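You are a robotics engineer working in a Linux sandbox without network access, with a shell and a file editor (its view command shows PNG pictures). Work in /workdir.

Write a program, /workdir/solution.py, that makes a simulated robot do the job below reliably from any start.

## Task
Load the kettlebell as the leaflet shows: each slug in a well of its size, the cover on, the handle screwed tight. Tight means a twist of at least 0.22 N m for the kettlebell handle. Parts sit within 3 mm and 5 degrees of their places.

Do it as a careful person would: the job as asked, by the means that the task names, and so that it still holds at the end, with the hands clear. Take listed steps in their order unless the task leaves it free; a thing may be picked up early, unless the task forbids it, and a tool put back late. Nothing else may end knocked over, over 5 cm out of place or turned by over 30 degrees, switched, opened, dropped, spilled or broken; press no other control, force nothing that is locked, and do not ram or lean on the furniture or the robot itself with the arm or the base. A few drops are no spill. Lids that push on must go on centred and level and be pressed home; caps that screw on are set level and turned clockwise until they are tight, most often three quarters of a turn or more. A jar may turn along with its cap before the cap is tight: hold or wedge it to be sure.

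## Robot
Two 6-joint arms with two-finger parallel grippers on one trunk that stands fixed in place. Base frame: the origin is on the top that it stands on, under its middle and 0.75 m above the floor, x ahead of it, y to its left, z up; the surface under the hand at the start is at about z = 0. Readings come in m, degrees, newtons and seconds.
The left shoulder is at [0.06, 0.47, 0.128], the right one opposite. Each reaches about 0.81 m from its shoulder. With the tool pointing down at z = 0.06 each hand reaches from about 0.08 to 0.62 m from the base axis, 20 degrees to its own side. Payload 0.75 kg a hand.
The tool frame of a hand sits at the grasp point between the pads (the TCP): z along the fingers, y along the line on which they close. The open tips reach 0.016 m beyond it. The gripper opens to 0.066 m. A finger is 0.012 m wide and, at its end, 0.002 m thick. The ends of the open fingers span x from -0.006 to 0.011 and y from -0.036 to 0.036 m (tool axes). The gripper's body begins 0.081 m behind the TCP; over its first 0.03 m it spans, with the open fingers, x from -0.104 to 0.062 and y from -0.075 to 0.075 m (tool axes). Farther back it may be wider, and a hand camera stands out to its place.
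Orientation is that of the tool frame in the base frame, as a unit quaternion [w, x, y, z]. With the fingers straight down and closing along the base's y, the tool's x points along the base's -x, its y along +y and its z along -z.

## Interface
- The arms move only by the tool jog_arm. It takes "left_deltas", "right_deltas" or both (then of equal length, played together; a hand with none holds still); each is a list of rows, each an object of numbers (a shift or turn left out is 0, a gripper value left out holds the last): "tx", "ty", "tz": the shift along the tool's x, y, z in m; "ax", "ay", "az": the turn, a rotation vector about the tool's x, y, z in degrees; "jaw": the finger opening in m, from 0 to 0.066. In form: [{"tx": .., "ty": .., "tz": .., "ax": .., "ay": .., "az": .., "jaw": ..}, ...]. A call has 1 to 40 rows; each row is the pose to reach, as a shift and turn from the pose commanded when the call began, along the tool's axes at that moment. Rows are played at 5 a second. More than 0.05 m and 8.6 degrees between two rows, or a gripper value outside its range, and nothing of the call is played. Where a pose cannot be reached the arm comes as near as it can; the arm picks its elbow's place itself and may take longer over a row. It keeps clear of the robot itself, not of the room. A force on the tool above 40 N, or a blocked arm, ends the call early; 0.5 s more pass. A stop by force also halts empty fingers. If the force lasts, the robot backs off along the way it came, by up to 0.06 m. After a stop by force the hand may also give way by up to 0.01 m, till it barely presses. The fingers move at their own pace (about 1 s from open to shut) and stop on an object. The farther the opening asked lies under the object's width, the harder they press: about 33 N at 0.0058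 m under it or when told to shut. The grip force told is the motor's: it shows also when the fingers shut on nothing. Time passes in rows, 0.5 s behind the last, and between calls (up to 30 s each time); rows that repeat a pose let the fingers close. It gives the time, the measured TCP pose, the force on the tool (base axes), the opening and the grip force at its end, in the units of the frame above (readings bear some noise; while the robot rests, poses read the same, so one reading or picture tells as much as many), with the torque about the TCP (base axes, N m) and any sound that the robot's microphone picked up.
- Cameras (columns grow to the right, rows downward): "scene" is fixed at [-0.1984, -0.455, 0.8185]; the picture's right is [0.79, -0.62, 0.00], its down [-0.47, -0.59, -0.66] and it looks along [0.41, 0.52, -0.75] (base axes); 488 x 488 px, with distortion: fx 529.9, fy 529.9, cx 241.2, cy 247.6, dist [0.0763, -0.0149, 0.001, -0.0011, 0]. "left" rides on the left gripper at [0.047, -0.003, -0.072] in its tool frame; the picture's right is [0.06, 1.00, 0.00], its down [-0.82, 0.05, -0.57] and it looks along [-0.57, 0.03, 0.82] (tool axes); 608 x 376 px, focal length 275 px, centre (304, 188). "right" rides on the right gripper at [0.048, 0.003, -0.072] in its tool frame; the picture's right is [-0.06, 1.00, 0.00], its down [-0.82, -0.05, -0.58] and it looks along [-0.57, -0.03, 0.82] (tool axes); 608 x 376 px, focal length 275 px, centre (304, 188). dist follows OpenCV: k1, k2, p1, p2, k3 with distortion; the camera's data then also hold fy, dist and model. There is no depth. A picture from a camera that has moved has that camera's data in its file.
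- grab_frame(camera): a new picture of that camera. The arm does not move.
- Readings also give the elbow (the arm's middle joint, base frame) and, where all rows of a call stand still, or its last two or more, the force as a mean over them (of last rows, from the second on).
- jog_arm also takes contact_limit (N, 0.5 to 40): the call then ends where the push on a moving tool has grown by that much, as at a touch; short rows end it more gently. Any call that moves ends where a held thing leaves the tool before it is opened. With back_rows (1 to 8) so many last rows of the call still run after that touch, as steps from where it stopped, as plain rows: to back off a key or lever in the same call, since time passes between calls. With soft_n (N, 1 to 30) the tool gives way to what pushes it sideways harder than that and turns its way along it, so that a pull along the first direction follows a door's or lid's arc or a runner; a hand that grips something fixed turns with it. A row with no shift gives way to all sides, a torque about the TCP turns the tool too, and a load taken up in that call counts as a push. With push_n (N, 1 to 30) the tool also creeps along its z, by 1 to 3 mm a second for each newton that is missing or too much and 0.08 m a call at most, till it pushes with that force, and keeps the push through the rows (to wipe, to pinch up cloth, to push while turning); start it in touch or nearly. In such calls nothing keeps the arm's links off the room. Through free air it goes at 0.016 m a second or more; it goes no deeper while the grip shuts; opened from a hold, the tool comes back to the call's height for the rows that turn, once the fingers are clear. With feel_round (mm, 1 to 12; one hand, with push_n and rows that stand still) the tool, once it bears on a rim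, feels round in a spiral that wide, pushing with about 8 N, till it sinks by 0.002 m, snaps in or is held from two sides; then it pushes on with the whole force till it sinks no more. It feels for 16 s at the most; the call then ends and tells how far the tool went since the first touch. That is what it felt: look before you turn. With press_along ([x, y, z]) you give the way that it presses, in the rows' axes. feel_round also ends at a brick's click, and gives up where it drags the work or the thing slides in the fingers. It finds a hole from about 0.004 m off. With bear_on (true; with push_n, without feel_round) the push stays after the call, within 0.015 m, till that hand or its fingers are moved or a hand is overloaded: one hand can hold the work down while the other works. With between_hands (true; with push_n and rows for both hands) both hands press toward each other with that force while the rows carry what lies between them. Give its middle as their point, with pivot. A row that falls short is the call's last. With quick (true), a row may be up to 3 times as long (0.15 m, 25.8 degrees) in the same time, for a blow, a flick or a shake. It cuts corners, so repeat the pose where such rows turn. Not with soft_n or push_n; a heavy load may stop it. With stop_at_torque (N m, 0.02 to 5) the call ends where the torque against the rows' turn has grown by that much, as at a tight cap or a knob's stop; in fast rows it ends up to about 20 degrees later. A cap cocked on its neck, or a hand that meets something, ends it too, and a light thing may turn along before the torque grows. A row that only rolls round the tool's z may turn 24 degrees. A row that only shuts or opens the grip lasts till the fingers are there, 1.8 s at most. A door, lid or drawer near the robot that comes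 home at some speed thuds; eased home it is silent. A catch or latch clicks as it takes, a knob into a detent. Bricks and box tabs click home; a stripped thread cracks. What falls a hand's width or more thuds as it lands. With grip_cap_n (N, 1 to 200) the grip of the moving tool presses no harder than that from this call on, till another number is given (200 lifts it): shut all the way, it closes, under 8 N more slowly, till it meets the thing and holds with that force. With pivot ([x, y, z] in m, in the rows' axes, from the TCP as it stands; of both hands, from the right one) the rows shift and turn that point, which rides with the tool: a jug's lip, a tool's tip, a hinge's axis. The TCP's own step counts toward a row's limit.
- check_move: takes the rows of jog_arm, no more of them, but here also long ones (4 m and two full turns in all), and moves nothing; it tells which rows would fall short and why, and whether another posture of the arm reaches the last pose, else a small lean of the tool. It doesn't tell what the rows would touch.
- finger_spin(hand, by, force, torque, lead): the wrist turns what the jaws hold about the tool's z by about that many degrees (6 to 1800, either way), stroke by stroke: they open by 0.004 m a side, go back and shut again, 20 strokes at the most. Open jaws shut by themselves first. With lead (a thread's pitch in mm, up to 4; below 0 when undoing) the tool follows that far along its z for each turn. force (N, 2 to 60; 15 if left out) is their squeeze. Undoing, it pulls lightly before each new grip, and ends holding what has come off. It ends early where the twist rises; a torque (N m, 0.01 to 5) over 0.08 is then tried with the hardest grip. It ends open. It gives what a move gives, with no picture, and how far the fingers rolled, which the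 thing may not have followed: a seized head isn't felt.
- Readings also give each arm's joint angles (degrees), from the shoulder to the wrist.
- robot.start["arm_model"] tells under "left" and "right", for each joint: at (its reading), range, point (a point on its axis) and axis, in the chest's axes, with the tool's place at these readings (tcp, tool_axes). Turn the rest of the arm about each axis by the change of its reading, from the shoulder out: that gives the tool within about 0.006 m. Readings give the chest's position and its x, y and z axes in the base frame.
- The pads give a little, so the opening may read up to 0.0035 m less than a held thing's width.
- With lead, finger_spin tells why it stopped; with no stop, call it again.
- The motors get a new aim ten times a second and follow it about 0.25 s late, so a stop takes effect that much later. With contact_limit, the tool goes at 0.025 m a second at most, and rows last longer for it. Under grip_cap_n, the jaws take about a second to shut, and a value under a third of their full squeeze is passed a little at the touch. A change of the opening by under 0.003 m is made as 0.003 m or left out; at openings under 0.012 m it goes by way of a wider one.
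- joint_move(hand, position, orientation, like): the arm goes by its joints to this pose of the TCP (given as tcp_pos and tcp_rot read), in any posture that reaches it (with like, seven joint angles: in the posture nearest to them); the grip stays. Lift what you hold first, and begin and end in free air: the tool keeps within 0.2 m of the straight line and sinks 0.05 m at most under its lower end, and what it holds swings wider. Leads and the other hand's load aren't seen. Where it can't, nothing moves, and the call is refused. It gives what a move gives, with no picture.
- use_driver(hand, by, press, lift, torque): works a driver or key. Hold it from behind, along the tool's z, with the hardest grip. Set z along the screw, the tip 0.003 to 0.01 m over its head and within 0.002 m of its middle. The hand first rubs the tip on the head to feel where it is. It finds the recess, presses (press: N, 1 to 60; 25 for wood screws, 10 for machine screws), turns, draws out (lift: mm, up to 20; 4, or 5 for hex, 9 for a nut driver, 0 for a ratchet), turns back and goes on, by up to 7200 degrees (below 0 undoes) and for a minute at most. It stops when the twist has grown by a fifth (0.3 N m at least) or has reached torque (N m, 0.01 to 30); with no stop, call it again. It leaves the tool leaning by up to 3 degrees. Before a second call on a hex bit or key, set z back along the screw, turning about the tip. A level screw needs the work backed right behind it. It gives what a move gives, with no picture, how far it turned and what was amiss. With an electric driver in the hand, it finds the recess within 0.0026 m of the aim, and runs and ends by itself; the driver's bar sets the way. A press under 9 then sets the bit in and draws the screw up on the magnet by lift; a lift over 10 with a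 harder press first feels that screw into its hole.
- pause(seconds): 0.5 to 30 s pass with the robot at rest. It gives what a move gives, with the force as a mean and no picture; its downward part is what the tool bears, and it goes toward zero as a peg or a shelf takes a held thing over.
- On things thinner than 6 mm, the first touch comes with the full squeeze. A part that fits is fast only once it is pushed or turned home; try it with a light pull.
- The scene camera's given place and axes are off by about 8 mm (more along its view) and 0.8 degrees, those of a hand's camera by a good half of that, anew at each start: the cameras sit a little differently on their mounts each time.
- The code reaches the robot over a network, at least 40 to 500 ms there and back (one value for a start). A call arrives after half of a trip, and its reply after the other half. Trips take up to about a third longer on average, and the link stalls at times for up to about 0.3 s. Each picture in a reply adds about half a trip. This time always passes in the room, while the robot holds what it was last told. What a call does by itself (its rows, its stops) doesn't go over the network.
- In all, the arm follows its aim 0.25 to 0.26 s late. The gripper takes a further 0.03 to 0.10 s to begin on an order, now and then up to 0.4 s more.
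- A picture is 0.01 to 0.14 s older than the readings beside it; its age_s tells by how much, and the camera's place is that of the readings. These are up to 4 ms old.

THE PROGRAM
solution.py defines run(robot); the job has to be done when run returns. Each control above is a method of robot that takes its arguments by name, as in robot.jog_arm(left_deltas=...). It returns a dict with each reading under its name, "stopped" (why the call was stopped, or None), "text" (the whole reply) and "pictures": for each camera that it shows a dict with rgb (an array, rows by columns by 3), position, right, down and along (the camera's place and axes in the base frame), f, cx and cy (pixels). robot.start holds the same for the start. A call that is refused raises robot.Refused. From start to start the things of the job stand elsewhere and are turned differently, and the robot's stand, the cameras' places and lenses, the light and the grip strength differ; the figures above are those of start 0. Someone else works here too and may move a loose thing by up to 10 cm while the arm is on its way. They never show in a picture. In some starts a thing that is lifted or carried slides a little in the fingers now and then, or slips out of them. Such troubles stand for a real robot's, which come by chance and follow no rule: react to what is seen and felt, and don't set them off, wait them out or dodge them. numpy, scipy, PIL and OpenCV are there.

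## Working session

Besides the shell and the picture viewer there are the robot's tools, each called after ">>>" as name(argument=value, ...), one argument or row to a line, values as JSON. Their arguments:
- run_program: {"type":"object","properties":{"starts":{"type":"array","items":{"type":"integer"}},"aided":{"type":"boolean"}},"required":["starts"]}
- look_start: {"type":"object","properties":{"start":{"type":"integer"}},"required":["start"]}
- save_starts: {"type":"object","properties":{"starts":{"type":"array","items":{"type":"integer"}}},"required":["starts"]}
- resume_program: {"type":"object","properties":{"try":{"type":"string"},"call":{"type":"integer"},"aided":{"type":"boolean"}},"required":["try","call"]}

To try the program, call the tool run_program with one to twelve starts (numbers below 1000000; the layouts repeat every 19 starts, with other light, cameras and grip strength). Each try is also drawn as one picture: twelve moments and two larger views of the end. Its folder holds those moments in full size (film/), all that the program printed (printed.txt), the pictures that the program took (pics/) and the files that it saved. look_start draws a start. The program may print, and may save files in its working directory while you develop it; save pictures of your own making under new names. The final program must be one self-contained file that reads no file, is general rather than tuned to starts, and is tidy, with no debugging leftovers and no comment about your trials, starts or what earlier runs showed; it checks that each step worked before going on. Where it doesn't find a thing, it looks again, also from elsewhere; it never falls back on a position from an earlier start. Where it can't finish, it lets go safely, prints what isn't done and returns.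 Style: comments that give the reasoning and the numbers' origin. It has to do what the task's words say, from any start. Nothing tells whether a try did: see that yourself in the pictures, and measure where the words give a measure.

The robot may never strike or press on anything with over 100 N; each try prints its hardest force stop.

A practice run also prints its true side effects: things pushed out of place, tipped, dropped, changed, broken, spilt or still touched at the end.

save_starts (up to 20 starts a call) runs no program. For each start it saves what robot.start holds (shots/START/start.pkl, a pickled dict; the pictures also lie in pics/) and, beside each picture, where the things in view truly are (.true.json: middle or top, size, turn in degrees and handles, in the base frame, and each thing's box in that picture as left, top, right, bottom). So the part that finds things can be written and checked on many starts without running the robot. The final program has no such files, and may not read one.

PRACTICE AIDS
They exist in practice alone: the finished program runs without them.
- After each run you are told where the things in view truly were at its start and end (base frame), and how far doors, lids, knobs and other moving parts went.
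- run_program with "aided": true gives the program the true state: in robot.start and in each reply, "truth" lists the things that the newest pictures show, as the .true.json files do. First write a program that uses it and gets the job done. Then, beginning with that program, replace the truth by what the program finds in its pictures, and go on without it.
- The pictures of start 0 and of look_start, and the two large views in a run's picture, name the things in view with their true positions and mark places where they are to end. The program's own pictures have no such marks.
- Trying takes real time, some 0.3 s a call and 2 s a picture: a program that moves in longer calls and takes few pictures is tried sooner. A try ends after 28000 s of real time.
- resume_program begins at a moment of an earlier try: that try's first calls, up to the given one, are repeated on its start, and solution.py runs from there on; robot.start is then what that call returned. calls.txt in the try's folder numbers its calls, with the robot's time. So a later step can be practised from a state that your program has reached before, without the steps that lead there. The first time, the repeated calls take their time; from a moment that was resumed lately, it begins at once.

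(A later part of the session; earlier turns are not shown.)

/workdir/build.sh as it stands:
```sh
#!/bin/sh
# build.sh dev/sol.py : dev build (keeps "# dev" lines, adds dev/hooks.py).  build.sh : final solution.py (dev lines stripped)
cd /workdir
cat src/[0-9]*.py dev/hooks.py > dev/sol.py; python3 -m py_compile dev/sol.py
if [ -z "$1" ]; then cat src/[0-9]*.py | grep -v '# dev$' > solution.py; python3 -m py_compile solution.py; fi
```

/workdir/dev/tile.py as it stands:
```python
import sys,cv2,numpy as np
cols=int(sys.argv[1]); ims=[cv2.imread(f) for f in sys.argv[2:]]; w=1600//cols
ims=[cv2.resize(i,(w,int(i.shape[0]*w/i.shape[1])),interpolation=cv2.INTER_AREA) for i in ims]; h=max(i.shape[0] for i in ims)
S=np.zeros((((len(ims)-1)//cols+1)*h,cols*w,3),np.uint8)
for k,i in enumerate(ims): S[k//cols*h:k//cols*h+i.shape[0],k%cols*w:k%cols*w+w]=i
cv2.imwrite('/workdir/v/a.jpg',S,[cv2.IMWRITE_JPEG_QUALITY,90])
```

View /workdir/runs/029_start115/film.png

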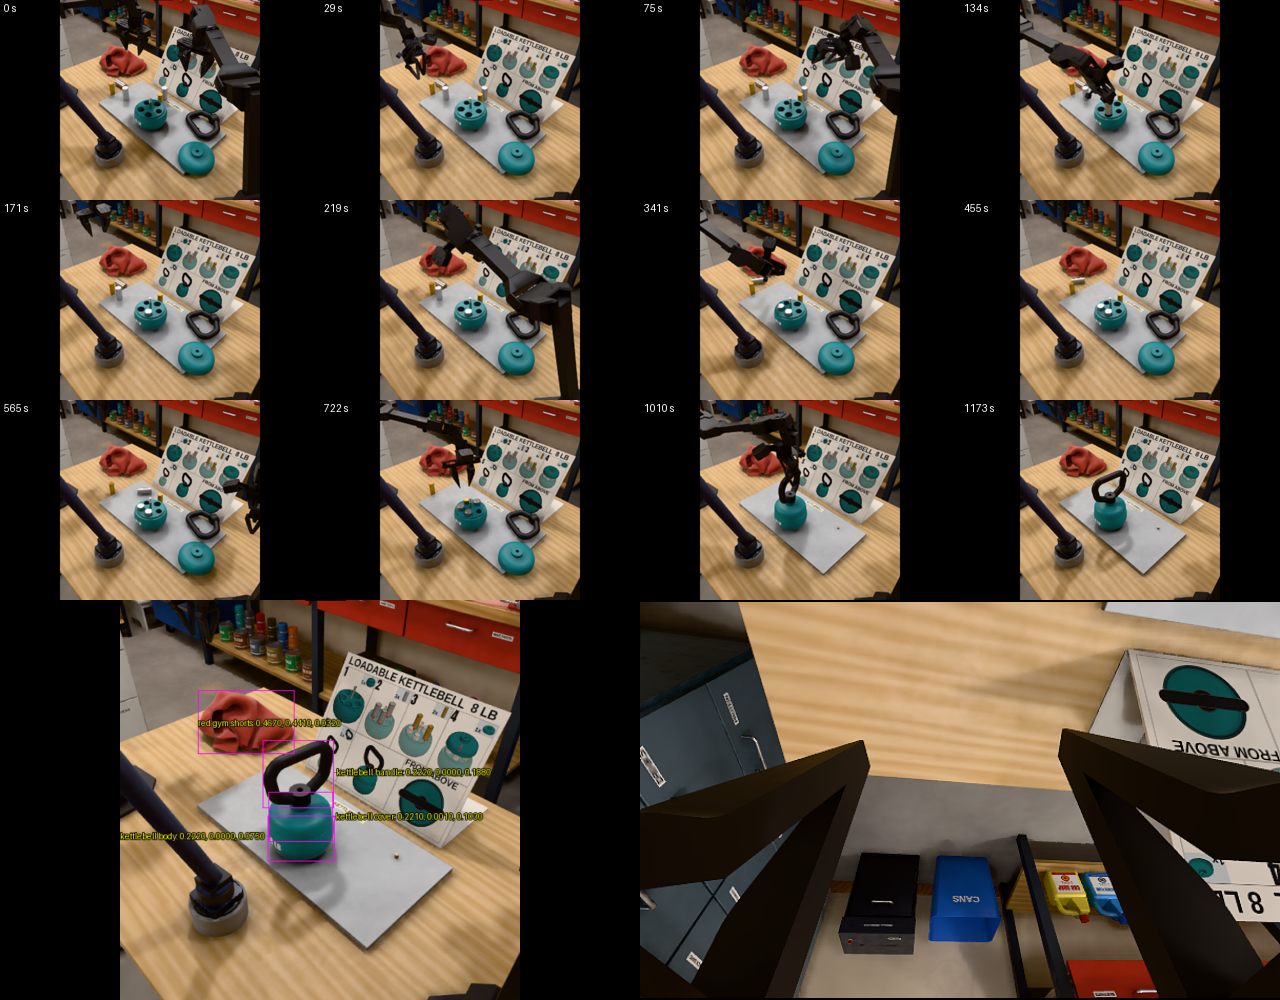

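>>> run_program(
  starts=[117,118,119,120,121,122,123],
)

```text
start 117: the program ran to its end; ended at 783 s after 343 calls; force stops 0; side effects: none; picture: runs/030_start117/film.png
truly, at the start (base frame, m): kettlebell body middle [0.322, -0.01, 0.075], turned -94.0 degrees; thick steel slug middle [0.362, 0.221, 0.046], turned 131.0 degrees; thin brass slug middle [0.227, 0.118, 0.046], turned 94.0 degrees; thick steel slug middle [0.347, 0.152, 0.046], turned -16.0 degrees; thick steel slug middle [0.439, 0.175, 0.046], turned 61.0 degrees; thin brass slug middle [0.429, 0.097, 0.046], turned 109.0 degrees; kettlebell cover middle [0.149, -0.162, 0.034], turned -2.0 degrees; kettlebell handle middle [0.35, -0.266, 0.03], turned 103.0 degrees; kettlebell board middle [0.297, -0.029, 0.011], turned -94.0 degrees; kettlebell leaflet middle [0.569, -0.041, 0.133], turned -94.0 degrees; red gym shorts middle [0.483, 0.424, 0.032], its own corners (two of the hem, then the upper outer ends) [[0.44, 0.434, 0.001], [0.444, 0.31, 0.002], [0.55, 0.303, 0.006], [0.581, 0.43, 0.002]], the middle of its top edge [0.507, 0.347, 0.001], 18% lying open
truly, at the end (base frame, m): kettlebell body middle [0.312, 0.0, 0.075], turned -112.0 degrees; kettlebell cover middle [0.312, 0.001, 0.103], turned -49.0 degrees; kettlebell handle middle [0.312, 0.0, 0.188], turned 160.0 degrees; red gym shorts middle [0.483, 0.424, 0.032], its own corners (two of the hem, then the upper outer ends) [[0.44, 0.434, 0.001], [0.444, 0.31, 0.002], [0.55, 0.303, 0.006], [0.581, 0.43, 0.002]], the middle of its top edge [0.507, 0.347, 0.001], 18% lying open
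Trouble: something is in the way of the right hand.
The kettlebell is loaded and its handle is tight.

start 118: the program ran to its end; ended at 844 s after 358 calls; force stops 0; side effects: none; picture: runs/030_start118/film.png
truly, at the start (base frame, m): kettlebell body middle [0.259, 0.044, 0.075], turned -169.0 degrees; thick steel slug middle [0.052, 0.264, 0.014], turned -87.0 degrees; thin brass slug middle [0.125, 0.077, 0.046], turned -95.0 degrees; thick steel slug middle [0.224, 0.228, 0.046], turned -88.0 degrees; thick steel slug middle [0.245, -0.084, 0.046], turned 175.0 degrees; thin brass slug middle [0.396, -0.158, 0.011], turned -108.0 degrees; kettlebell cover middle [0.123, -0.149, 0.035], turned 82.0 degrees; kettlebell handle middle [0.3, -0.135, 0.074], turned -88.0 degrees; kettlebell leaflet middle [0.508, -0.013, 0.133], turned -81.0 degrees; kettlebell board middle [0.225, 0.028, 0.011], turned -88.0 degrees; red gym shorts middle [0.342, 0.48, 0.032], its own corners (two of the hem, then the upper outer ends) [[0.299, 0.484, 0.001], [0.32, 0.362, 0.002], [0.426, 0.37, 0.006], [0.438, 0.5, 0.002]], the middle of its top edge [0.377, 0.408, 0.001], 18% lying open
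truly, at the end (base frame, m): kettlebell body middle [0.259, 0.043, 0.075], turned -169.0 degrees; kettlebell cover middle [0.259, 0.043, 0.103], turned 66.0 degrees; kettlebell handle middle [0.259, 0.043, 0.188], turned -176.0 degrees; red gym shorts middle [0.342, 0.48, 0.032], its own corners (two of the hem, then the upper outer ends) [[0.299, 0.484, 0.001], [0.32, 0.362, 0.002], [0.426, 0.37, 0.006], [0.438, 0.5, 0.002]], the middle of its top edge [0.377, 0.408, 0.001], 18% lying open
The kettlebell is loaded and its handle is tight.

start 119: the program ran to its end; ended at 697 s after 330 calls; force stops 0; side effects: none; picture: runs/030_start119/film.png
truly, at the start (base frame, m): kettlebell body middle [0.295, -0.007, 0.075], turned -97.0 degrees; thick steel slug middle [0.227, 0.277, 0.034], turned 70.0 degrees; thin brass slug middle [0.278, 0.252, 0.046], turned 112.0 degrees; thick steel slug middle [0.45, 0.038, 0.046], turned -30.0 degrees; thick steel slug middle [0.493, -0.071, 0.014], turned -97.0 degrees; thin brass slug middle [0.372, 0.08, 0.046], turned -102.0 degrees; kettlebell cover middle [0.217, -0.199, 0.035], turned 136.0 degrees; kettlebell handle middle [0.384, -0.184, 0.074], turned -97.0 degrees; kettlebell board middle [0.335, -0.012, 0.011], turned -97.0 degrees; kettlebell leaflet middle [0.628, -0.032, 0.133], turned -94.0 degrees; red gym shorts middle [0.547, 0.429, 0.032], its own corners (two of the hem, then the upper outer ends) [[0.505, 0.442, 0.001], [0.501, 0.318, 0.002], [0.607, 0.304, 0.006], [0.645, 0.43, 0.002]], the middle of its top edge [0.567, 0.352, 0.001], 18% lying open
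truly, at the end (base frame, m): kettlebell body middle [0.295, -0.007, 0.075], turned -98.0 degrees; kettlebell cover middle [0.294, -0.008, 0.103], turned 139.0 degrees; kettlebell handle middle [0.295, -0.007, 0.188], turned -70.0 degrees; red gym shorts middle [0.547, 0.429, 0.032], its own corners (two of the hem, then the upper outer ends) [[0.505, 0.442, 0.001], [0.501, 0.318, 0.002], [0.607, 0.304, 0.006], [0.645, 0.43, 0.002]], the middle of its top edge [0.567, 0.352, 0.001], 18% lying open
The kettlebell is loaded and its handle is tight.

start 120: the program ran to its end; ended at 662 s after 297 calls; force stops 0; side effects: none; picture: runs/030_start120/film.png
truly, at the start (base frame, m): kettlebell body middle [0.185, -0.034, 0.075], turned -91.0 degrees; thick steel slug middle [0.231, 0.209, 0.046], turned -132.0 degrees; thin brass slug middle [0.157, 0.246, 0.034], turned 133.0 degrees; thick steel slug middle [0.216, 0.146, 0.046], turned -23.0 degrees; thick steel slug middle [0.298, 0.033, 0.046], turned 178.0 degrees; thin brass slug middle [0.323, 0.099, 0.046], turned -156.0 degrees; kettlebell cover middle [0.12, -0.241, 0.035], turned -58.0 degrees; kettlebell handle middle [0.325, -0.246, 0.029], turned -110.0 degrees; kettlebell leaflet middle [0.484, -0.041, 0.133], turned -91.0 degrees; kettlebell board middle [0.225, -0.035, 0.011], turned -91.0 degrees; red gym shorts middle [0.394, 0.425, 0.032], its own corners (two of the hem, then the upper outer ends) [[0.351, 0.434, 0.001], [0.359, 0.31, 0.002], [0.465, 0.307, 0.006], [0.491, 0.435, 0.002]], the middle of its top edge [0.421, 0.35, 0.001], 18% lying open
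truly, at the end (base frame, m): kettlebell body middle [0.184, -0.033, 0.075], turned -92.0 degrees; kettlebell cover middle [0.185, -0.033, 0.103], turned -58.0 degrees; kettlebell handle middle [0.184, -0.033, 0.188], turned -146.0 degrees
The kettlebell is loaded and its handle is tight.

start 121: the program ran to its end; ended at 679 s after 333 calls; force stops 0; side effects: none; picture: runs/030_start121/film.png
truly, at the start (base frame, m): kettlebell body middle [0.324, -0.036, 0.075], turned 78.0 degrees; thick steel slug middle [0.308, 0.259, 0.014], turned -174.0 degrees; thin brass slug middle [0.105, 0.191, 0.011], turned 94.0 degrees; thick steel slug middle [0.411, 0.139, 0.046], turned -178.0 degrees; thick steel slug middle [0.401, 0.084, 0.046], turned -116.0 degrees; thin brass slug middle [0.238, 0.122, 0.046], turned -107.0 degrees; kettlebell cover middle [0.14, -0.23, 0.034], turned -19.0 degrees; kettlebell handle middle [0.334, -0.248, 0.029], turned 19.0 degrees; kettlebell board middle [0.28, -0.045, 0.011], turned -91.0 degrees; kettlebell leaflet middle [0.534, -0.04, 0.133], turned -90.0 degrees; red gym shorts middle [0.429, 0.422, 0.032], its own corners (two of the hem, then the upper outer ends) [[0.385, 0.43, 0.001], [0.398, 0.307, 0.002], [0.504, 0.307, 0.006], [0.526, 0.436, 0.002]], the middle of its top edge [0.458, 0.348, 0.001], 18% lying open
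truly, at the end (base frame, m): kettlebell body middle [0.323, -0.036, 0.075], turned 78.0 degrees; kettlebell cover middle [0.323, -0.036, 0.103], turned -49.0 degrees; kettlebell handle middle [0.323, -0.036, 0.188], turned 32.0 degrees; red gym shorts middle [0.429, 0.422, 0.032], its own corners (two of the hem, then the upper outer ends) [[0.385, 0.43, 0.001], [0.398, 0.307, 0.002], [0.504, 0.307, 0.006], [0.526, 0.436, 0.002]], the middle of its top edge [0.458, 0.348, 0.001], 18% lying open
The kettlebell is loaded and its handle is tight.

start 122: the program ran to its end; ended at 1068 s after 462 calls; force stops 0; side effects: none; picture: runs/030_start122/film.png
truly, at the start (base frame, m): kettlebell body middle [0.211, -0.063, 0.075], turned -95.0 degrees; thick steel slug middle [0.204, 0.188, 0.046], turned 109.0 degrees; thin brass slug middle [0.105, 0.181, 0.011], turned -96.0 degrees; thick steel slug middle [0.393, 0.112, 0.046], turned -23.0 degrees; thick steel slug middle [0.35, -0.034, 0.046], turned -8.0 degrees; thin brass slug middle [0.351, -0.091, 0.046], turned -81.0 degrees; kettlebell cover middle [0.145, -0.221, 0.035], turned -178.0 degrees; kettlebell handle middle [0.325, -0.256, 0.028], turned 101.0 degrees; kettlebell leaflet middle [0.513, -0.085, 0.133], turned -95.0 degrees; kettlebell board middle [0.25, -0.066, 0.011], turned -95.0 degrees; red gym shorts middle [0.451, 0.38, 0.032], its own corners (two of the hem, then the upper outer ends) [[0.409, 0.392, 0.001], [0.409, 0.268, 0.002], [0.514, 0.257, 0.006], [0.549, 0.383, 0.002]], the middle of its top edge [0.473, 0.303, 0.001], 18% lying open
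truly, at the end (base frame, m): kettlebell body middle [0.21, -0.063, 0.075], turned -96.0 degrees; kettlebell cover middle [0.21, -0.062, 0.103], turned -177.0 degrees; kettlebell handle middle [0.21, -0.063, 0.188], turned -132.0 degrees; kettlebell leaflet middle [0.513, -0.085, 0.133], turned -95.0 degrees
Trouble: the steel slug slipped out of the fingers.
Trouble: the brass slug slipped out of the fingers.
Trouble: the brass slug is not where it was.
The kettlebell is loaded and its handle is tight.

start 123: the program ran to its end; ended at 618 s after 291 calls; force stops 0; side effects: none; picture: runs/030_start123/film.png
truly, at the start (base frame, m): kettlebell body middle [0.242, 0.016, 0.075], turned 93.0 degrees; thick steel slug middle [0.087, 0.135, 0.046], turned -114.0 degrees; thin brass slug middle [0.142, 0.199, 0.046], turned -103.0 degrees; thick steel slug middle [0.304, 0.198, 0.046], turned -41.0 degrees; thick steel slug middle [0.251, 0.21, 0.046], turned -24.0 degrees; thin brass slug middle [0.216, 0.136, 0.046], turned -75.0 degrees; kettlebell cover middle [0.117, -0.235, 0.033], turned 32.0 degrees; kettlebell handle middle [0.297, -0.171, 0.074], turned -85.0 degrees; kettlebell leaflet middle [0.477, 0.034, 0.133], turned -85.0 degrees; kettlebell board middle [0.213, -0.013, 0.011], turned -85.0 degrees; red gym shorts middle [0.335, 0.461, 0.032], its own corners (two of the hem, then the upper outer ends) [[0.292, 0.466, 0.001], [0.312, 0.344, 0.002], [0.418, 0.351, 0.006], [0.432, 0.481, 0.002]], the middle of its top edge [0.37, 0.389, 0.001], 18% lying open
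truly, at the end (base frame, m): kettlebell body middle [0.242, 0.016, 0.075], turned 93.0 degrees; kettlebell cover middle [0.242, 0.016, 0.103], turned 18.0 degrees; kettlebell handle middle [0.242, 0.016, 0.188], turned -162.0 degrees; red gym shorts middle [0.335, 0.461, 0.032], its own corners (two of the hem, then the upper outer ends) [[0.292, 0.466, 0.001], [0.312, 0.344, 0.002], [0.418, 0.351, 0.006], [0.432, 0.481, 0.002]], the middle of its top edge [0.37, 0.389, 0.001], 18% lying open
The kettlebell is loaded and its handle is tight.
```

```bash
cd /workdir && cat > dev/wells.py <<'EOF'
"""for each run, the last picture that shows two brass slugs within the teal body"""
import sys,glob,cv2,numpy as np
ims=[]
for d in sorted(sum([glob.glob('/workdir/runs/'+g) for g in sys.argv[1:]],[])):
    best=(0,None,None)
    for f in sorted(glob.glob(d+'/pics/*t.png')):
        im=cv2.imread(f); b,g,r=np.moveaxis(im.astype(float),-1,0); w=(r-b)/(r+b+20)
        teal=cv2.morphologyEx(np.uint8((w<-0.25)&(g>0.85*b)),cv2.MORPH_CLOSE,np.ones((9,9))); n,lab,st,c=cv2.connectedComponentsWithStats(teal)
        if n<2: continue
        k=1+st[1:,4].argmax(); hull=np.zeros_like(teal); cv2.fillConvexPoly(hull,cv2.convexHull(cv2.findNonZero(np.uint8(lab==k))),1)
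        m,_,s2,_=cv2.connectedComponentsWithStats(cv2.morphologyEx(np.uint8((w>0.45)&(hull>0)),cv2.MORPH_CLOSE,np.ones((11,11))))
        a=np.sort(s2[1:,4])[::-1]
        if len(a)>1 and a[1]>best[0]: best=(a[1],f,c[k])
    _,f,c=best; im=cv2.getRectSubPix(cv2.imread(f),(300,260),(float(np.clip(c[0],150,458)),float(np.clip(c[1],130,246))))
    im=(255*(im/255)**0.7).astype(np.uint8); cv2.putText(im,d.split('start')[1]+' '+f.split('/')[-1][:3],(4,250),0,0.6,(0,255,255),2); ims.append(im)
ims+=[0*ims[0]]*(-len(ims)%5); cv2.imwrite('/workdir/v/a.jpg',np.vstack([np.hstack(ims[i:i+5]) for i in range(0,len(ims),5)]))
EOF
python3 dev/wells.py '029*' '030*'
```

```text
(no output)
```

View /workdir/v/a.jpg

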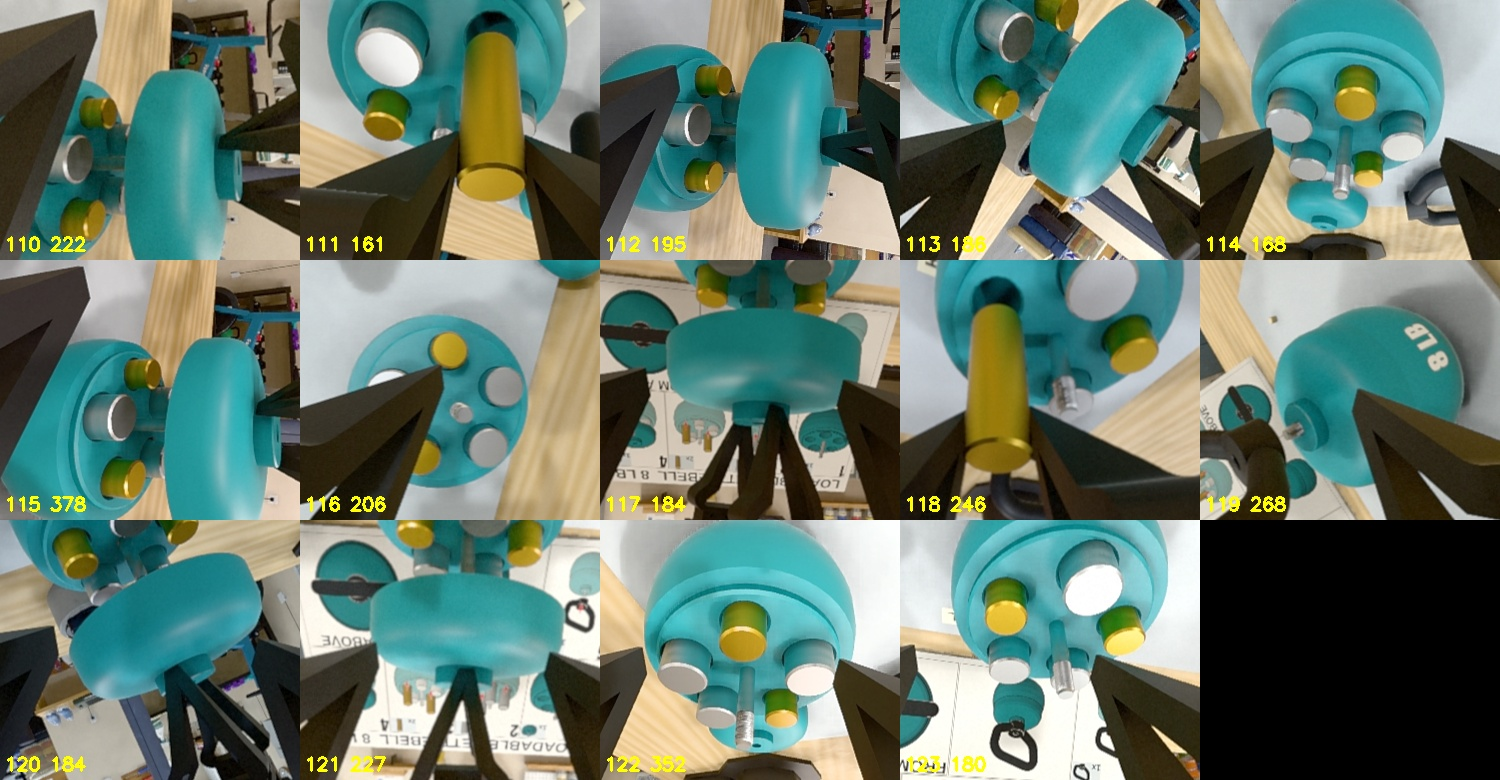

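```bash
cd /workdir && for s in 029_start111 030_start118 030_start119 030_start117; do ls runs/$s/pics/*.png | sed 's/.*\///;s/.png//;s/_left/L/;s/_right/R/' | tail -n +20 | tr '\n' ' '; echo; done; cat dev/tq.py; tail -45 runs/030_start117/calls.txt | tr '\n' ';'
```

```text
048L 059L 072L 074L 085L 096L 098L 109L 123L 125L 138L 149L 151L 161L 172L 176R 186L 190L 202L 204L 207L 217R 220R 233R 235R 245R 247R 251L 258L 267L 275L 283L 290L 299L 309L 320L 322L 324L 
048R 059R 069R 073L 083L 092L 102L 117L 120L 130L 138L 140L 150L 166L 169R 180R 190R 194L 204R 206R 214R 218R 226R 234R 236R 246R 255R 257R 267L 271L 282L 286L 288L 299R 301R 314R 316R 319L 327L 335L 343L 352L 360L 368L 378L 389L 399L 401L 403L 
047L 058L 071L 074L 084L 098L 102R 117R 122L 132L 140L 143L 153L 163L 166L 175L 185L 187L 198L 213L 217R 228L 230L 241L 243L 247R 257L 260L 268L 270L 286L 289L 292R 299R 307R 314R 322R 329R 336R 346R 356R 364R 367R 370R 
047L 058L 068L 071L 081L 092L 094L 105L 118L 121L 132L 142L 145R 157R 170R 172R 182L 184L 201L 203L 207R 219L 221L 229L 233R 243L 246L 259L 261L 264R 271L 273L 275L 277L 279L 281L 283L 286L 289R 291R 293R 295R 297R 300R 302R 304R 306R 314R 322R 330R 337R 344R 353R 362R 370R 381R 383R 385R 
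def run(robot):
    for k in range(9):
        r=robot.jog_arm(left_deltas=[{"az":1.0}]*3)
        p=robot.grab_frame(camera='scene')
        print(r['left_joint angles'][-1],r['left_wrist_torque'][2],[(t['name'][11:],t['yaw']) for t in p['truth'] if t['name'][11:] in('handle','body')])
299 655.2 s jog_arm;300 656.1 s jog_arm;301 661.4 s jog_arm;302 662.6 s jog_arm;303 664.1 s jog_arm;304 664.3 s grab_frame;305 666.9 s jog_arm;306 668.8 s jog_arm;307 670.0 s jog_arm;308 670.9 s jog_arm;309 676.2 s jog_arm;310 677.5 s jog_arm;311 679.0 s jog_arm;312 679.1 s grab_frame;313 681.9 s jog_arm;314 683.5 s jog_arm;315 692.2 s jog_arm;316 700.9 s jog_arm;317 704.0 s jog_arm;318 705.3 s jog_arm;319 706.8 s jog_arm;320 706.9 s grab_frame;321 709.6 s jog_arm;322 711.5 s jog_arm;323 720.2 s jog_arm;324 728.9 s jog_arm;325 731.9 s jog_arm;326 733.2 s jog_arm;327 734.7 s jog_arm;328 734.9 s grab_frame;329 737.5 s jog_arm;330 739.4 s jog_arm;331 740.3 s jog_arm;332 749.0 s jog_arm;333 758.0 s jog_arm;334 760.7 s jog_arm;335 762.0 s jog_arm;336 763.3 s jog_arm;337 764.8 s jog_arm;338 765.0 s grab_frame;339 770.8 s jog_arm;340 771.0 s grab_frame;341 778.6 s jog_arm;342 778.7 s grab_frame;343 783.2 s jog_arm;
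```

View /workdir/runs/030_start117/film.png

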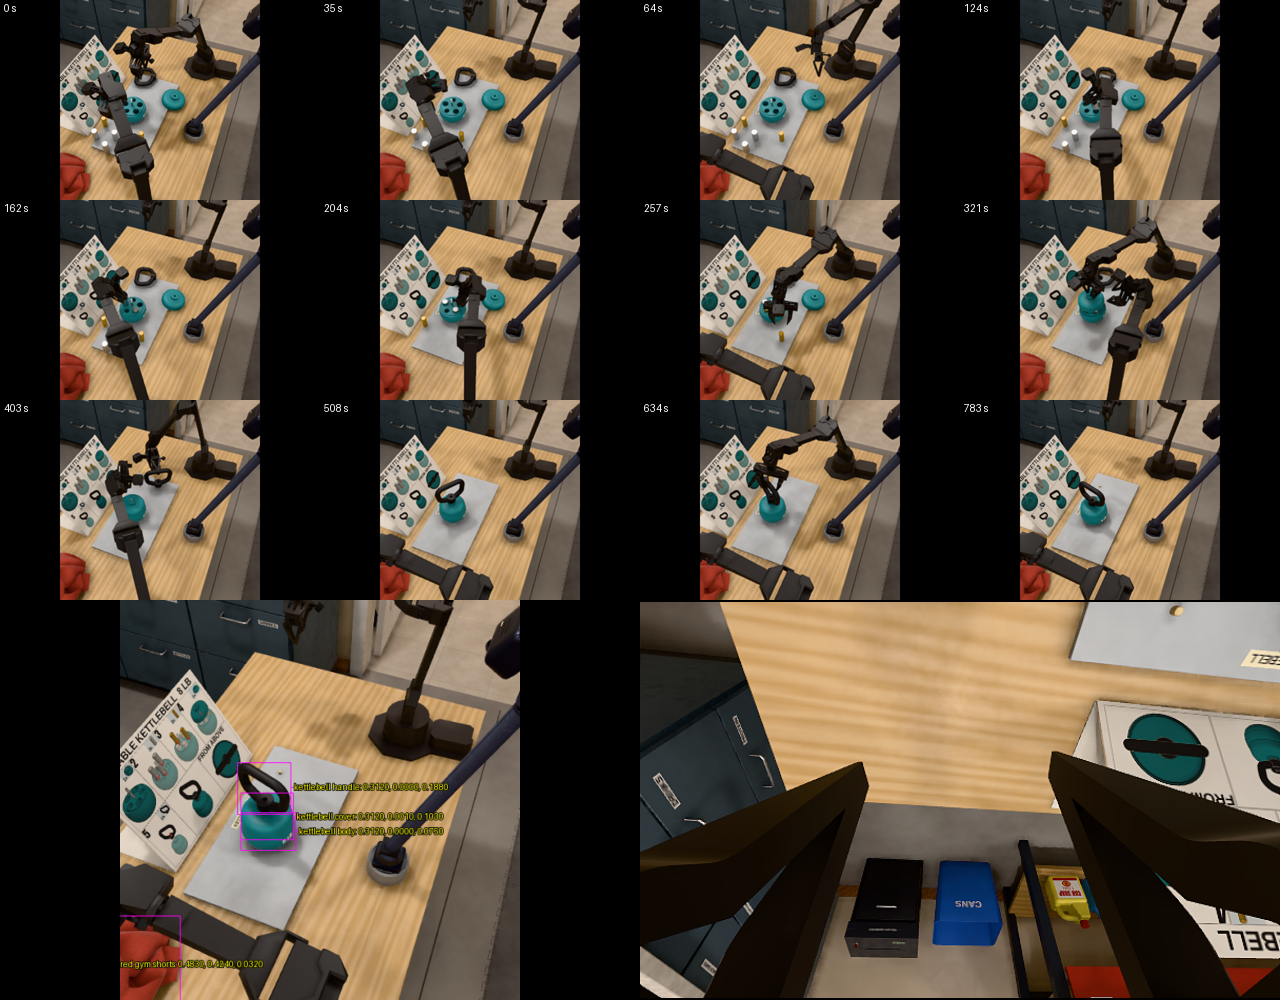

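```bash
cd /workdir && sed -n 228,244p runs/030_start117/calls.txt | tr '\n' ';'; python3 dev/tile.py 3 runs/029_start111/pics/172_left.png runs/030_start118/pics/255_right.png runs/030_start119/pics/213_left.png runs/030_start117/pics/264_right.png runs/030_start117/pics/306_right.png runs/030_start117/pics/381_right.png; cat > solution.py <<'EOF'
def run(robot):
    r = robot.start
    for k in range(7):
        p = robot.grab_frame(camera='scene')
        print(r['right_joint angles'][-1], r['right_wrist_torque'], r['right_ft_force'], [(t['name'][11:], t['yaw']) for t in p['truth'] if t['name'][11:] in ('handle', 'body')])
        r = robot.jog_arm(right_deltas=[{"az": 2.0}] * 3)
EOF
```

```text
228 494.9 s jog_arm;229 495.1 s grab_frame;230 497.3 s jog_arm;231 499.0 s jog_arm;232 500.3 s jog_arm;233 508.3 s jog_arm;234 512.6 s jog_arm;235 512.8 s grab_frame;236 517.3 s jog_arm;237 517.4 s grab_frame;238 520.8 s jog_arm;239 521.0 s grab_frame;240 525.2 s jog_arm;241 525.4 s grab_frame;242 529.5 s jog_arm;243 529.6 s grab_frame;244 531.7 s jog_arm;
```

>>> resume_program(
  try="030_start117",
  call=334,
  aided=true,
)

```text
start 117: the program ran to its end; ended at 772 s after 14 calls; force stops 0; side effects: bell handle is still touched; picture: runs/031_start117/film.png
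truly, at the start (base frame, m): kettlebell body middle [0.322, -0.01, 0.075], turned -94.0 degrees; thick steel slug middle [0.362, 0.221, 0.046], turned 131.0 degrees; thin brass slug middle [0.227, 0.118, 0.046], turned 94.0 degrees; thick steel slug middle [0.347, 0.152, 0.046], turned -16.0 degrees; thick steel slug middle [0.439, 0.175, 0.046], turned 61.0 degrees; thin brass slug middle [0.429, 0.097, 0.046], turned 109.0 degrees; kettlebell cover middle [0.149, -0.162, 0.034], turned -2.0 degrees; kettlebell handle middle [0.35, -0.266, 0.03], turned 103.0 degrees; kettlebell board middle [0.297, -0.029, 0.011], turned -94.0 degrees; kettlebell leaflet middle [0.569, -0.041, 0.133], turned -94.0 degrees; red gym shorts middle [0.483, 0.424, 0.032], its own corners (two of the hem, then the upper outer ends) [[0.44, 0.434, 0.001], [0.444, 0.31, 0.002], [0.55, 0.303, 0.006], [0.581, 0.43, 0.002]], the middle of its top edge [0.507, 0.347, 0.001], 18% lying open
truly, at the end (base frame, m): kettlebell body middle [0.311, 0.002, 0.075], turned -115.0 degrees; thick steel slug middle [0.274, -0.005, 0.07], turned 51.0 degrees; thick steel slug middle [0.346, -0.014, 0.07], turned -23.0 degrees; thick steel slug middle [0.293, 0.036, 0.07], turned 10.0 degrees; thin brass slug middle [0.338, 0.03, 0.07], turned 60.0 degrees; kettlebell cover middle [0.312, 0.003, 0.103], turned -53.0 degrees; kettlebell handle middle [0.311, 0.002, 0.188], turned 153.0 degrees; kettlebell board middle [0.297, -0.029, 0.011], turned -94.0 degrees; kettlebell leaflet middle [0.569, -0.041, 0.133], turned -94.0 degrees; red gym shorts middle [0.483, 0.424, 0.032], its own corners (two of the hem, then the upper outer ends) [[0.44, 0.434, 0.001], [0.444, 0.31, 0.002], [0.55, 0.303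, 0.006], [0.581, 0.43, 0.002]], the middle of its top edge [0.507, 0.347, 0.001], 18% lying open
136.3 [0.03, -0.02, -0.02] [0.0, 2.1, 2.1] [('body', -112.0), ('handle', 161.0)]
136.9 [0.04, 0.08, 0.27] [1.6, 1.5, 2.7] [('body', -112.0), ('handle', 161.0)]
137.3 [-0.05, -0.17, 0.63] [2.0, 1.5, 3.2] [('body', -112.0), ('handle', 161.0)]
138.7 [-0.13, -0.47, 0.7] [1.0, 1.5, 1.2] [('body', -113.0), ('handle', 159.0)]
140.4 [-0.16, -0.51, 0.85] [2.4, 3.4, 2.4] [('body', -113.0), ('handle', 158.0)]
142.1 [-0.22, -0.6, 0.88] [1.7, 2.2, 3.0] [('body', -113.0), ('handle', 156.0)]
143.4 [-0.31, -0.7, 0.99] [3.1, 2.7, 4.2] [('body', -114.0), ('handle', 155.0)]
```

View /workdir/v/a.jpg

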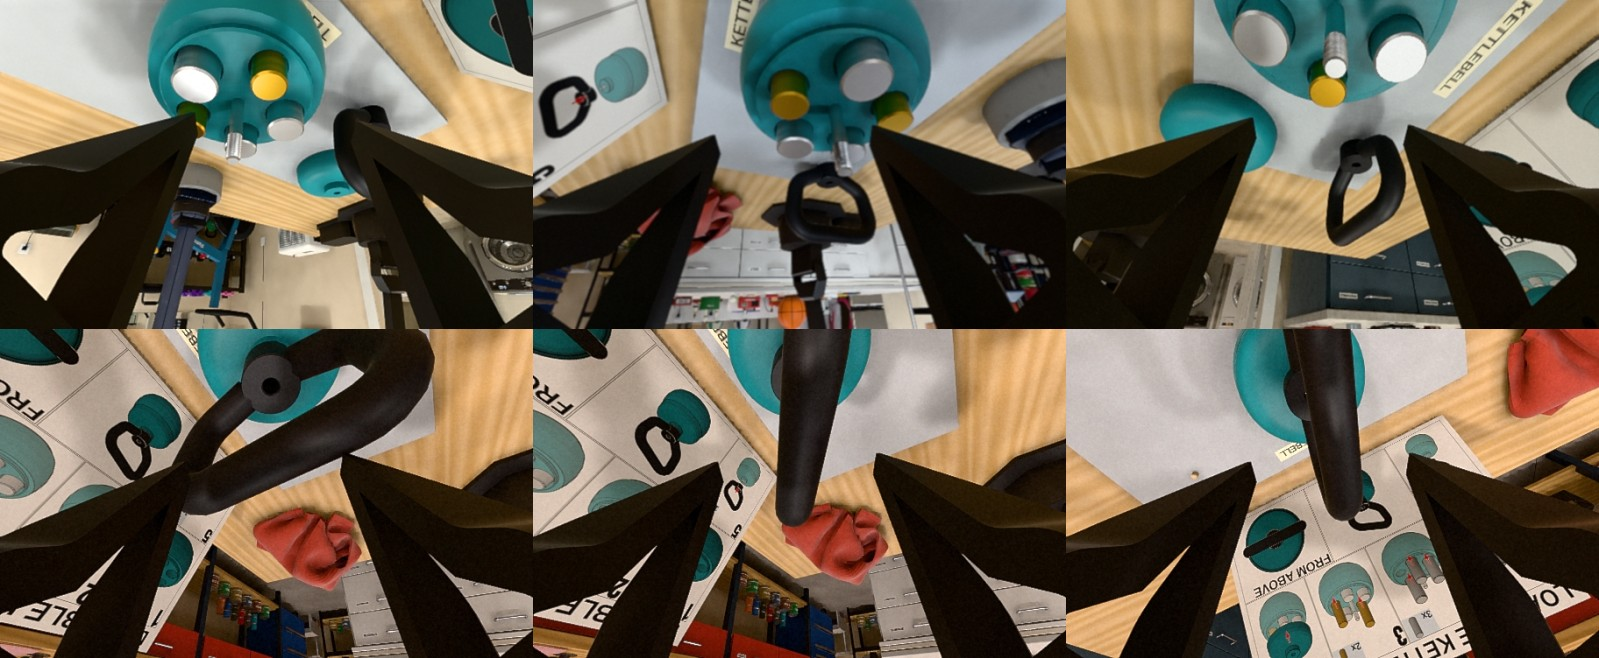

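```bash
cd /workdir && ./build.sh && cmp solution.py /tmp/solution_029.py && echo SAME && wc -l solution.py && python3 -m py_compile solution.py && grep -n "open(\|truth\|np.load\|pickle\|imwrite\|\.save(" solution.py; ls
```

```text
SAME
2149 solution.py
1474:    def open(self, opening=WIDE):
1626:            arm.open()
1827:        arm.open(transfer.opening)
1881:        arm.open()
__pycache__
build.sh
dev
pics
runs
shots
solution.py
src
start0
tools_sheet.py
use.sh
v
```

>>> run_program(
  starts=[124,125,126,127,128],
  aided=false,
)

```text
start 124: the program ran to its end; ended at 654 s after 302 calls; force stops 0; side effects: none; picture: runs/032_start124/film.png
truly, at the start (base frame, m): kettlebell body middle [0.186, 0.0, 0.075], turned -95.0 degrees; thick steel slug middle [0.335, 0.29, 0.014], turned 178.0 degrees; thin brass slug middle [0.096, 0.179, 0.034], turned -76.0 degrees; thick steel slug middle [0.354, 0.192, 0.046], turned -162.0 degrees; thick steel slug middle [0.332, -0.034, 0.046], turned 154.0 degrees; thin brass slug middle [0.236, 0.152, 0.046], turned 6.0 degrees; kettlebell cover middle [0.064, -0.148, 0.033], turned 179.0 degrees; kettlebell handle middle [0.306, -0.179, 0.029], turned -118.0 degrees; kettlebell leaflet middle [0.484, -0.028, 0.133], turned -95.0 degrees; kettlebell board middle [0.226, -0.004, 0.011], turned -95.0 degrees; red gym shorts middle [0.431, 0.421, 0.032], its own corners (two of the hem, then the upper outer ends) [[0.389, 0.434, 0.001], [0.389, 0.31, 0.001], [0.492, 0.297, 0.006], [0.529, 0.422, 0.002]], the middle of its top edge [0.451, 0.344, 0.001], 18% lying open
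truly, at the end (base frame, m): kettlebell body middle [0.186, 0.0, 0.075], turned -96.0 degrees; kettlebell cover middle [0.185, -0.001, 0.103], turned 148.0 degrees; kettlebell handle middle [0.186, 0.0, 0.188], turned -162.0 degrees; red gym shorts middle [0.431, 0.421, 0.032], its own corners (two of the hem, then the upper outer ends) [[0.389, 0.434, 0.001], [0.389, 0.31, 0.001], [0.492, 0.297, 0.006], [0.529, 0.422, 0.002]], the middle of its top edge [0.451, 0.344, 0.001], 18% lying open
The kettlebell is loaded and its handle is tight.

start 125: the program ran to its end; ended at 906 s after 336 calls; force stops 0; side effects: none; picture: runs/032_start125/film.png
truly, at the start (base frame, m): kettlebell body middle [0.292, 0.001, 0.075], turned -91.0 degrees; thick steel slug middle [0.265, -0.116, 0.046], turned 176.0 degrees; thin brass slug middle [0.158, 0.207, 0.011], turned -93.0 degrees; thick steel slug middle [0.409, -0.088, 0.046], turned -9.0 degrees; thick steel slug middle [0.313, 0.111, 0.046], turned 15.0 degrees; thin brass slug middle [0.391, -0.016, 0.046], turned -19.0 degrees; kettlebell cover middle [0.231, -0.234, 0.033], turned -70.0 degrees; kettlebell handle middle [0.451, 0.06, 0.031], turned 91.0 degrees; kettlebell board middle [0.332, 0.0, 0.011], turned -91.0 degrees; kettlebell leaflet middle [0.592, -0.004, 0.133], turned -91.0 degrees; red gym shorts middle [0.481, 0.478, 0.032], its own corners (two of the hem, then the upper outer ends) [[0.438, 0.486, 0.001], [0.451, 0.363, 0.002], [0.557, 0.363, 0.006], [0.578, 0.492, 0.002]], the middle of its top edge [0.511, 0.404, 0.001], 18% lying open
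truly, at the end (base frame, m): kettlebell body middle [0.294, 0.001, 0.075], turned -94.0 degrees; kettlebell cover middle [0.294, 0.001, 0.103], turned -73.0 degrees; kettlebell handle middle [0.294, 0.001, 0.188], turned 22.0 degrees; red gym shorts middle [0.481, 0.478, 0.032], its own corners (two of the hem, then the upper outer ends) [[0.438, 0.486, 0.001], [0.451, 0.363, 0.002], [0.557, 0.363, 0.006], [0.578, 0.492, 0.002]], the middle of its top edge [0.511, 0.404, 0.001], 18% lying open
The kettlebell is loaded and its handle is tight.

start 126: the program ran to its end; ended at 792 s after 326 calls; force stops 0; side effects: none; picture: runs/032_start126/film.png
truly, at the start (base frame, m): kettlebell body middle [0.318, -0.119, 0.075], turned 48.0 degrees; thick steel slug middle [0.088, 0.084, 0.014], turned 95.0 degrees; thin brass slug middle [0.152, 0.032, 0.046], turned -35.0 degrees; thick steel slug middle [0.255, 0.088, 0.046], turned -7.0 degrees; thick steel slug middle [0.331, 0.077, 0.046], turned -77.0 degrees; thin brass slug middle [0.388, 0.038, 0.046], turned -41.0 degrees; kettlebell cover middle [0.243, -0.356, 0.035], turned 77.0 degrees; kettlebell handle middle [0.382, -0.337, 0.025], turned 93.0 degrees; kettlebell board middle [0.278, -0.121, 0.011], turned -90.0 degrees; kettlebell leaflet middle [0.55, -0.125, 0.133], turned -89.0 degrees; red gym shorts middle [0.434, 0.359, 0.032], its own corners (two of the hem, then the upper outer ends) [[0.39, 0.366, 0.001], [0.406, 0.243, 0.002], [0.512, 0.246, 0.006], [0.53, 0.376, 0.002]], the middle of its top edge [0.466, 0.286, 0.001], 18% lying open
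truly, at the end (base frame, m): kettlebell body middle [0.318, -0.119, 0.075], turned 48.0 degrees; kettlebell cover middle [0.318, -0.119, 0.103], turned 92.0 degrees; kettlebell handle middle [0.318, -0.119, 0.188], turned 63.0 degrees; red gym shorts middle [0.434, 0.359, 0.032], its own corners (two of the hem, then the upper outer ends) [[0.39, 0.366, 0.001], [0.406, 0.243, 0.002], [0.512, 0.246, 0.006], [0.53, 0.376, 0.002]], the middle of its top edge [0.466, 0.286, 0.001], 18% lying open; kettlebell leaflet middle [0.55, -0.125, 0.133], turned -89.0 degrees
The kettlebell is loaded and its handle is tight.

start 127: the program ran to its end; ended at 722 s after 303 calls; force stops 0; side effects: none; picture: runs/032_start127/film.png
truly, at the start (base frame, m): kettlebell body middle [0.21, 0.009, 0.075], turned -96.0 degrees; thick steel slug middle [0.066, -0.077, 0.014], turned 84.0 degrees; thin brass slug middle [0.17, 0.311, 0.011], turned -12.0 degrees; thick steel slug middle [0.383, 0.219, 0.046], turned 84.0 degrees; thick steel slug middle [0.314, 0.118, 0.046], turned -172.0 degrees; thin brass slug middle [0.337, 0.026, 0.046], turned 22.0 degrees; kettlebell cover middle [0.134, -0.233, 0.032], turned -36.0 degrees; kettlebell handle middle [0.304, -0.166, 0.074], turned -96.0 degrees; kettlebell leaflet middle [0.505, -0.023, 0.133], turned -96.0 degrees; kettlebell board middle [0.25, 0.005, 0.011], turned -96.0 degrees; red gym shorts middle [0.453, 0.45, 0.032], its own corners (two of the hem, then the upper outer ends) [[0.411, 0.463, 0.001], [0.41, 0.339, 0.002], [0.515, 0.327, 0.006], [0.551, 0.453, 0.002]], the middle of its top edge [0.474, 0.373, 0.001], 18% lying open
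truly, at the end (base frame, m): kettlebell body middle [0.211, 0.009, 0.075], turned -96.0 degrees; kettlebell cover middle [0.21, 0.008, 0.103], turned -36.0 degrees; kettlebell handle middle [0.211, 0.009, 0.188], turned -102.0 degrees; red gym shorts middle [0.453, 0.45, 0.032], its own corners (two of the hem, then the upper outer ends) [[0.411, 0.463, 0.001], [0.41, 0.339, 0.002], [0.515, 0.327, 0.006], [0.551, 0.453, 0.002]], the middle of its top edge [0.474, 0.373, 0.001], 18% lying open
The kettlebell is loaded and its handle is tight.

start 128: the program ran to its end; ended at 871 s after 348 calls; force stops 0; side effects: none; picture: runs/032_start128/film.png
truly, at the start (base frame, m): kettlebell body middle [0.188, -0.019, 0.075], turned -95.0 degrees; thick steel slug middle [0.113, 0.14, 0.046], turned -37.0 degrees; thin brass slug middle [0.107, 0.241, 0.034], turned 134.0 degrees; thick steel slug middle [0.361, 0.104, 0.046], turned -44.0 degrees; thick steel slug middle [0.337, -0.194, 0.046], turned 46.0 degrees; thin brass slug middle [0.408, 0.156, 0.03], turned -162.0 degrees; kettlebell cover middle [0.207, -0.257, 0.035], turned -175.0 degrees; kettlebell handle middle [0.329, -0.079, 0.024], turned -107.0 degrees; kettlebell board middle [0.228, -0.022, 0.011], turned -95.0 degrees; kettlebell leaflet middle [0.493, -0.045, 0.133], turned -96.0 degrees
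truly, at the end (base frame, m): kettlebell body middle [0.188, -0.019, 0.075], turned -95.0 degrees; kettlebell cover middle [0.188, -0.018, 0.103], turned -161.0 degrees; kettlebell handle middle [0.188, -0.019, 0.188], turned 64.0 degrees; red gym shorts middle [0.424, 0.427, 0.032], its own corners (two of the hem, then the upper outer ends) [[0.382, 0.438, 0.001], [0.383, 0.314, 0.002], [0.488, 0.304, 0.006], [0.522, 0.431, 0.002]], the middle of its top edge [0.447, 0.35, 0.001], 18% lying open
The kettlebell is loaded and its handle is tight.
```

```bash
cd /workdir && cat dev/sum.sh; for d in runs/032_*; do echo "== $d"; cat $d/printed.txt; grep -i -c "thud" $d/calls.txt; done; python3 dev/wells.py '032*'; ls -la v/a.jpg
```

```text
#!/bin/bash
# sum.sh RUN : short digest of each start's log
cd /workdir; for d in runs/$1_*; do python3 - $d <<'P'
import sys,re
d=sys.argv[1]; L=open(d+'/log.txt').read().split('\n'); n=lambda s:[float(x) for x in re.findall(r'-?\d+\.?\d*',s)]
out=[]
for l in L:
    w=l.split()
    if len(w)<2: continue
    if w[1]=='PICK': out.append(f"| {w[0]} {w[2][:2]}{'L' if ' left ' in l else 'R'}")
    elif w[1]=='grip': v=n(l); out.append(f"g{v[1]:.2f}"+(f"(slid {max(map(abs,v[6:9])):.0f}mm {v[9]:.0f}d)" if max(map(abs,v[6:9]))>3.5 or v[9]>4 else ''))
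    elif w[1]=='in': v=n(l); out.append('in' if v[3]<-4 else 'MISS')
    elif w[1]=='put': out.append(f'put{n(l)[-1]:.0f}N')
    elif w[1]=='sits': v=n(l); out.append(('s' if w[2]=='True' else 'NOTSIT')+f'{v[3]:.1f}')
    elif w[1]=='TROUBLE': out.append(f"\n   !!{l[:130]}\n  ")
    elif w[1]=='SURVEY': out.append(f"survey{l.count('[')//2-1}")
    elif w[1]=='>>' and 'torque grew' not in l: out.append(f'[{l[:110]}]')
st=[l for l in L if ' stroke ' in l]
print(d[5:],*out,'strokes',len(st))
P
done
== runs/032_start124
The kettlebell is loaded and its handle is tight.
0
== runs/032_start125
The kettlebell is loaded and its handle is tight.
0
== runs/032_start126
The kettlebell is loaded and its handle is tight.
0
== runs/032_start127
The kettlebell is loaded and its handle is tight.
0
== runs/032_start128
The kettlebell is loaded and its handle is tight.
0
-rw-r--r-- 1 agent agent 130466 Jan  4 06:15 v/a.jpg
```

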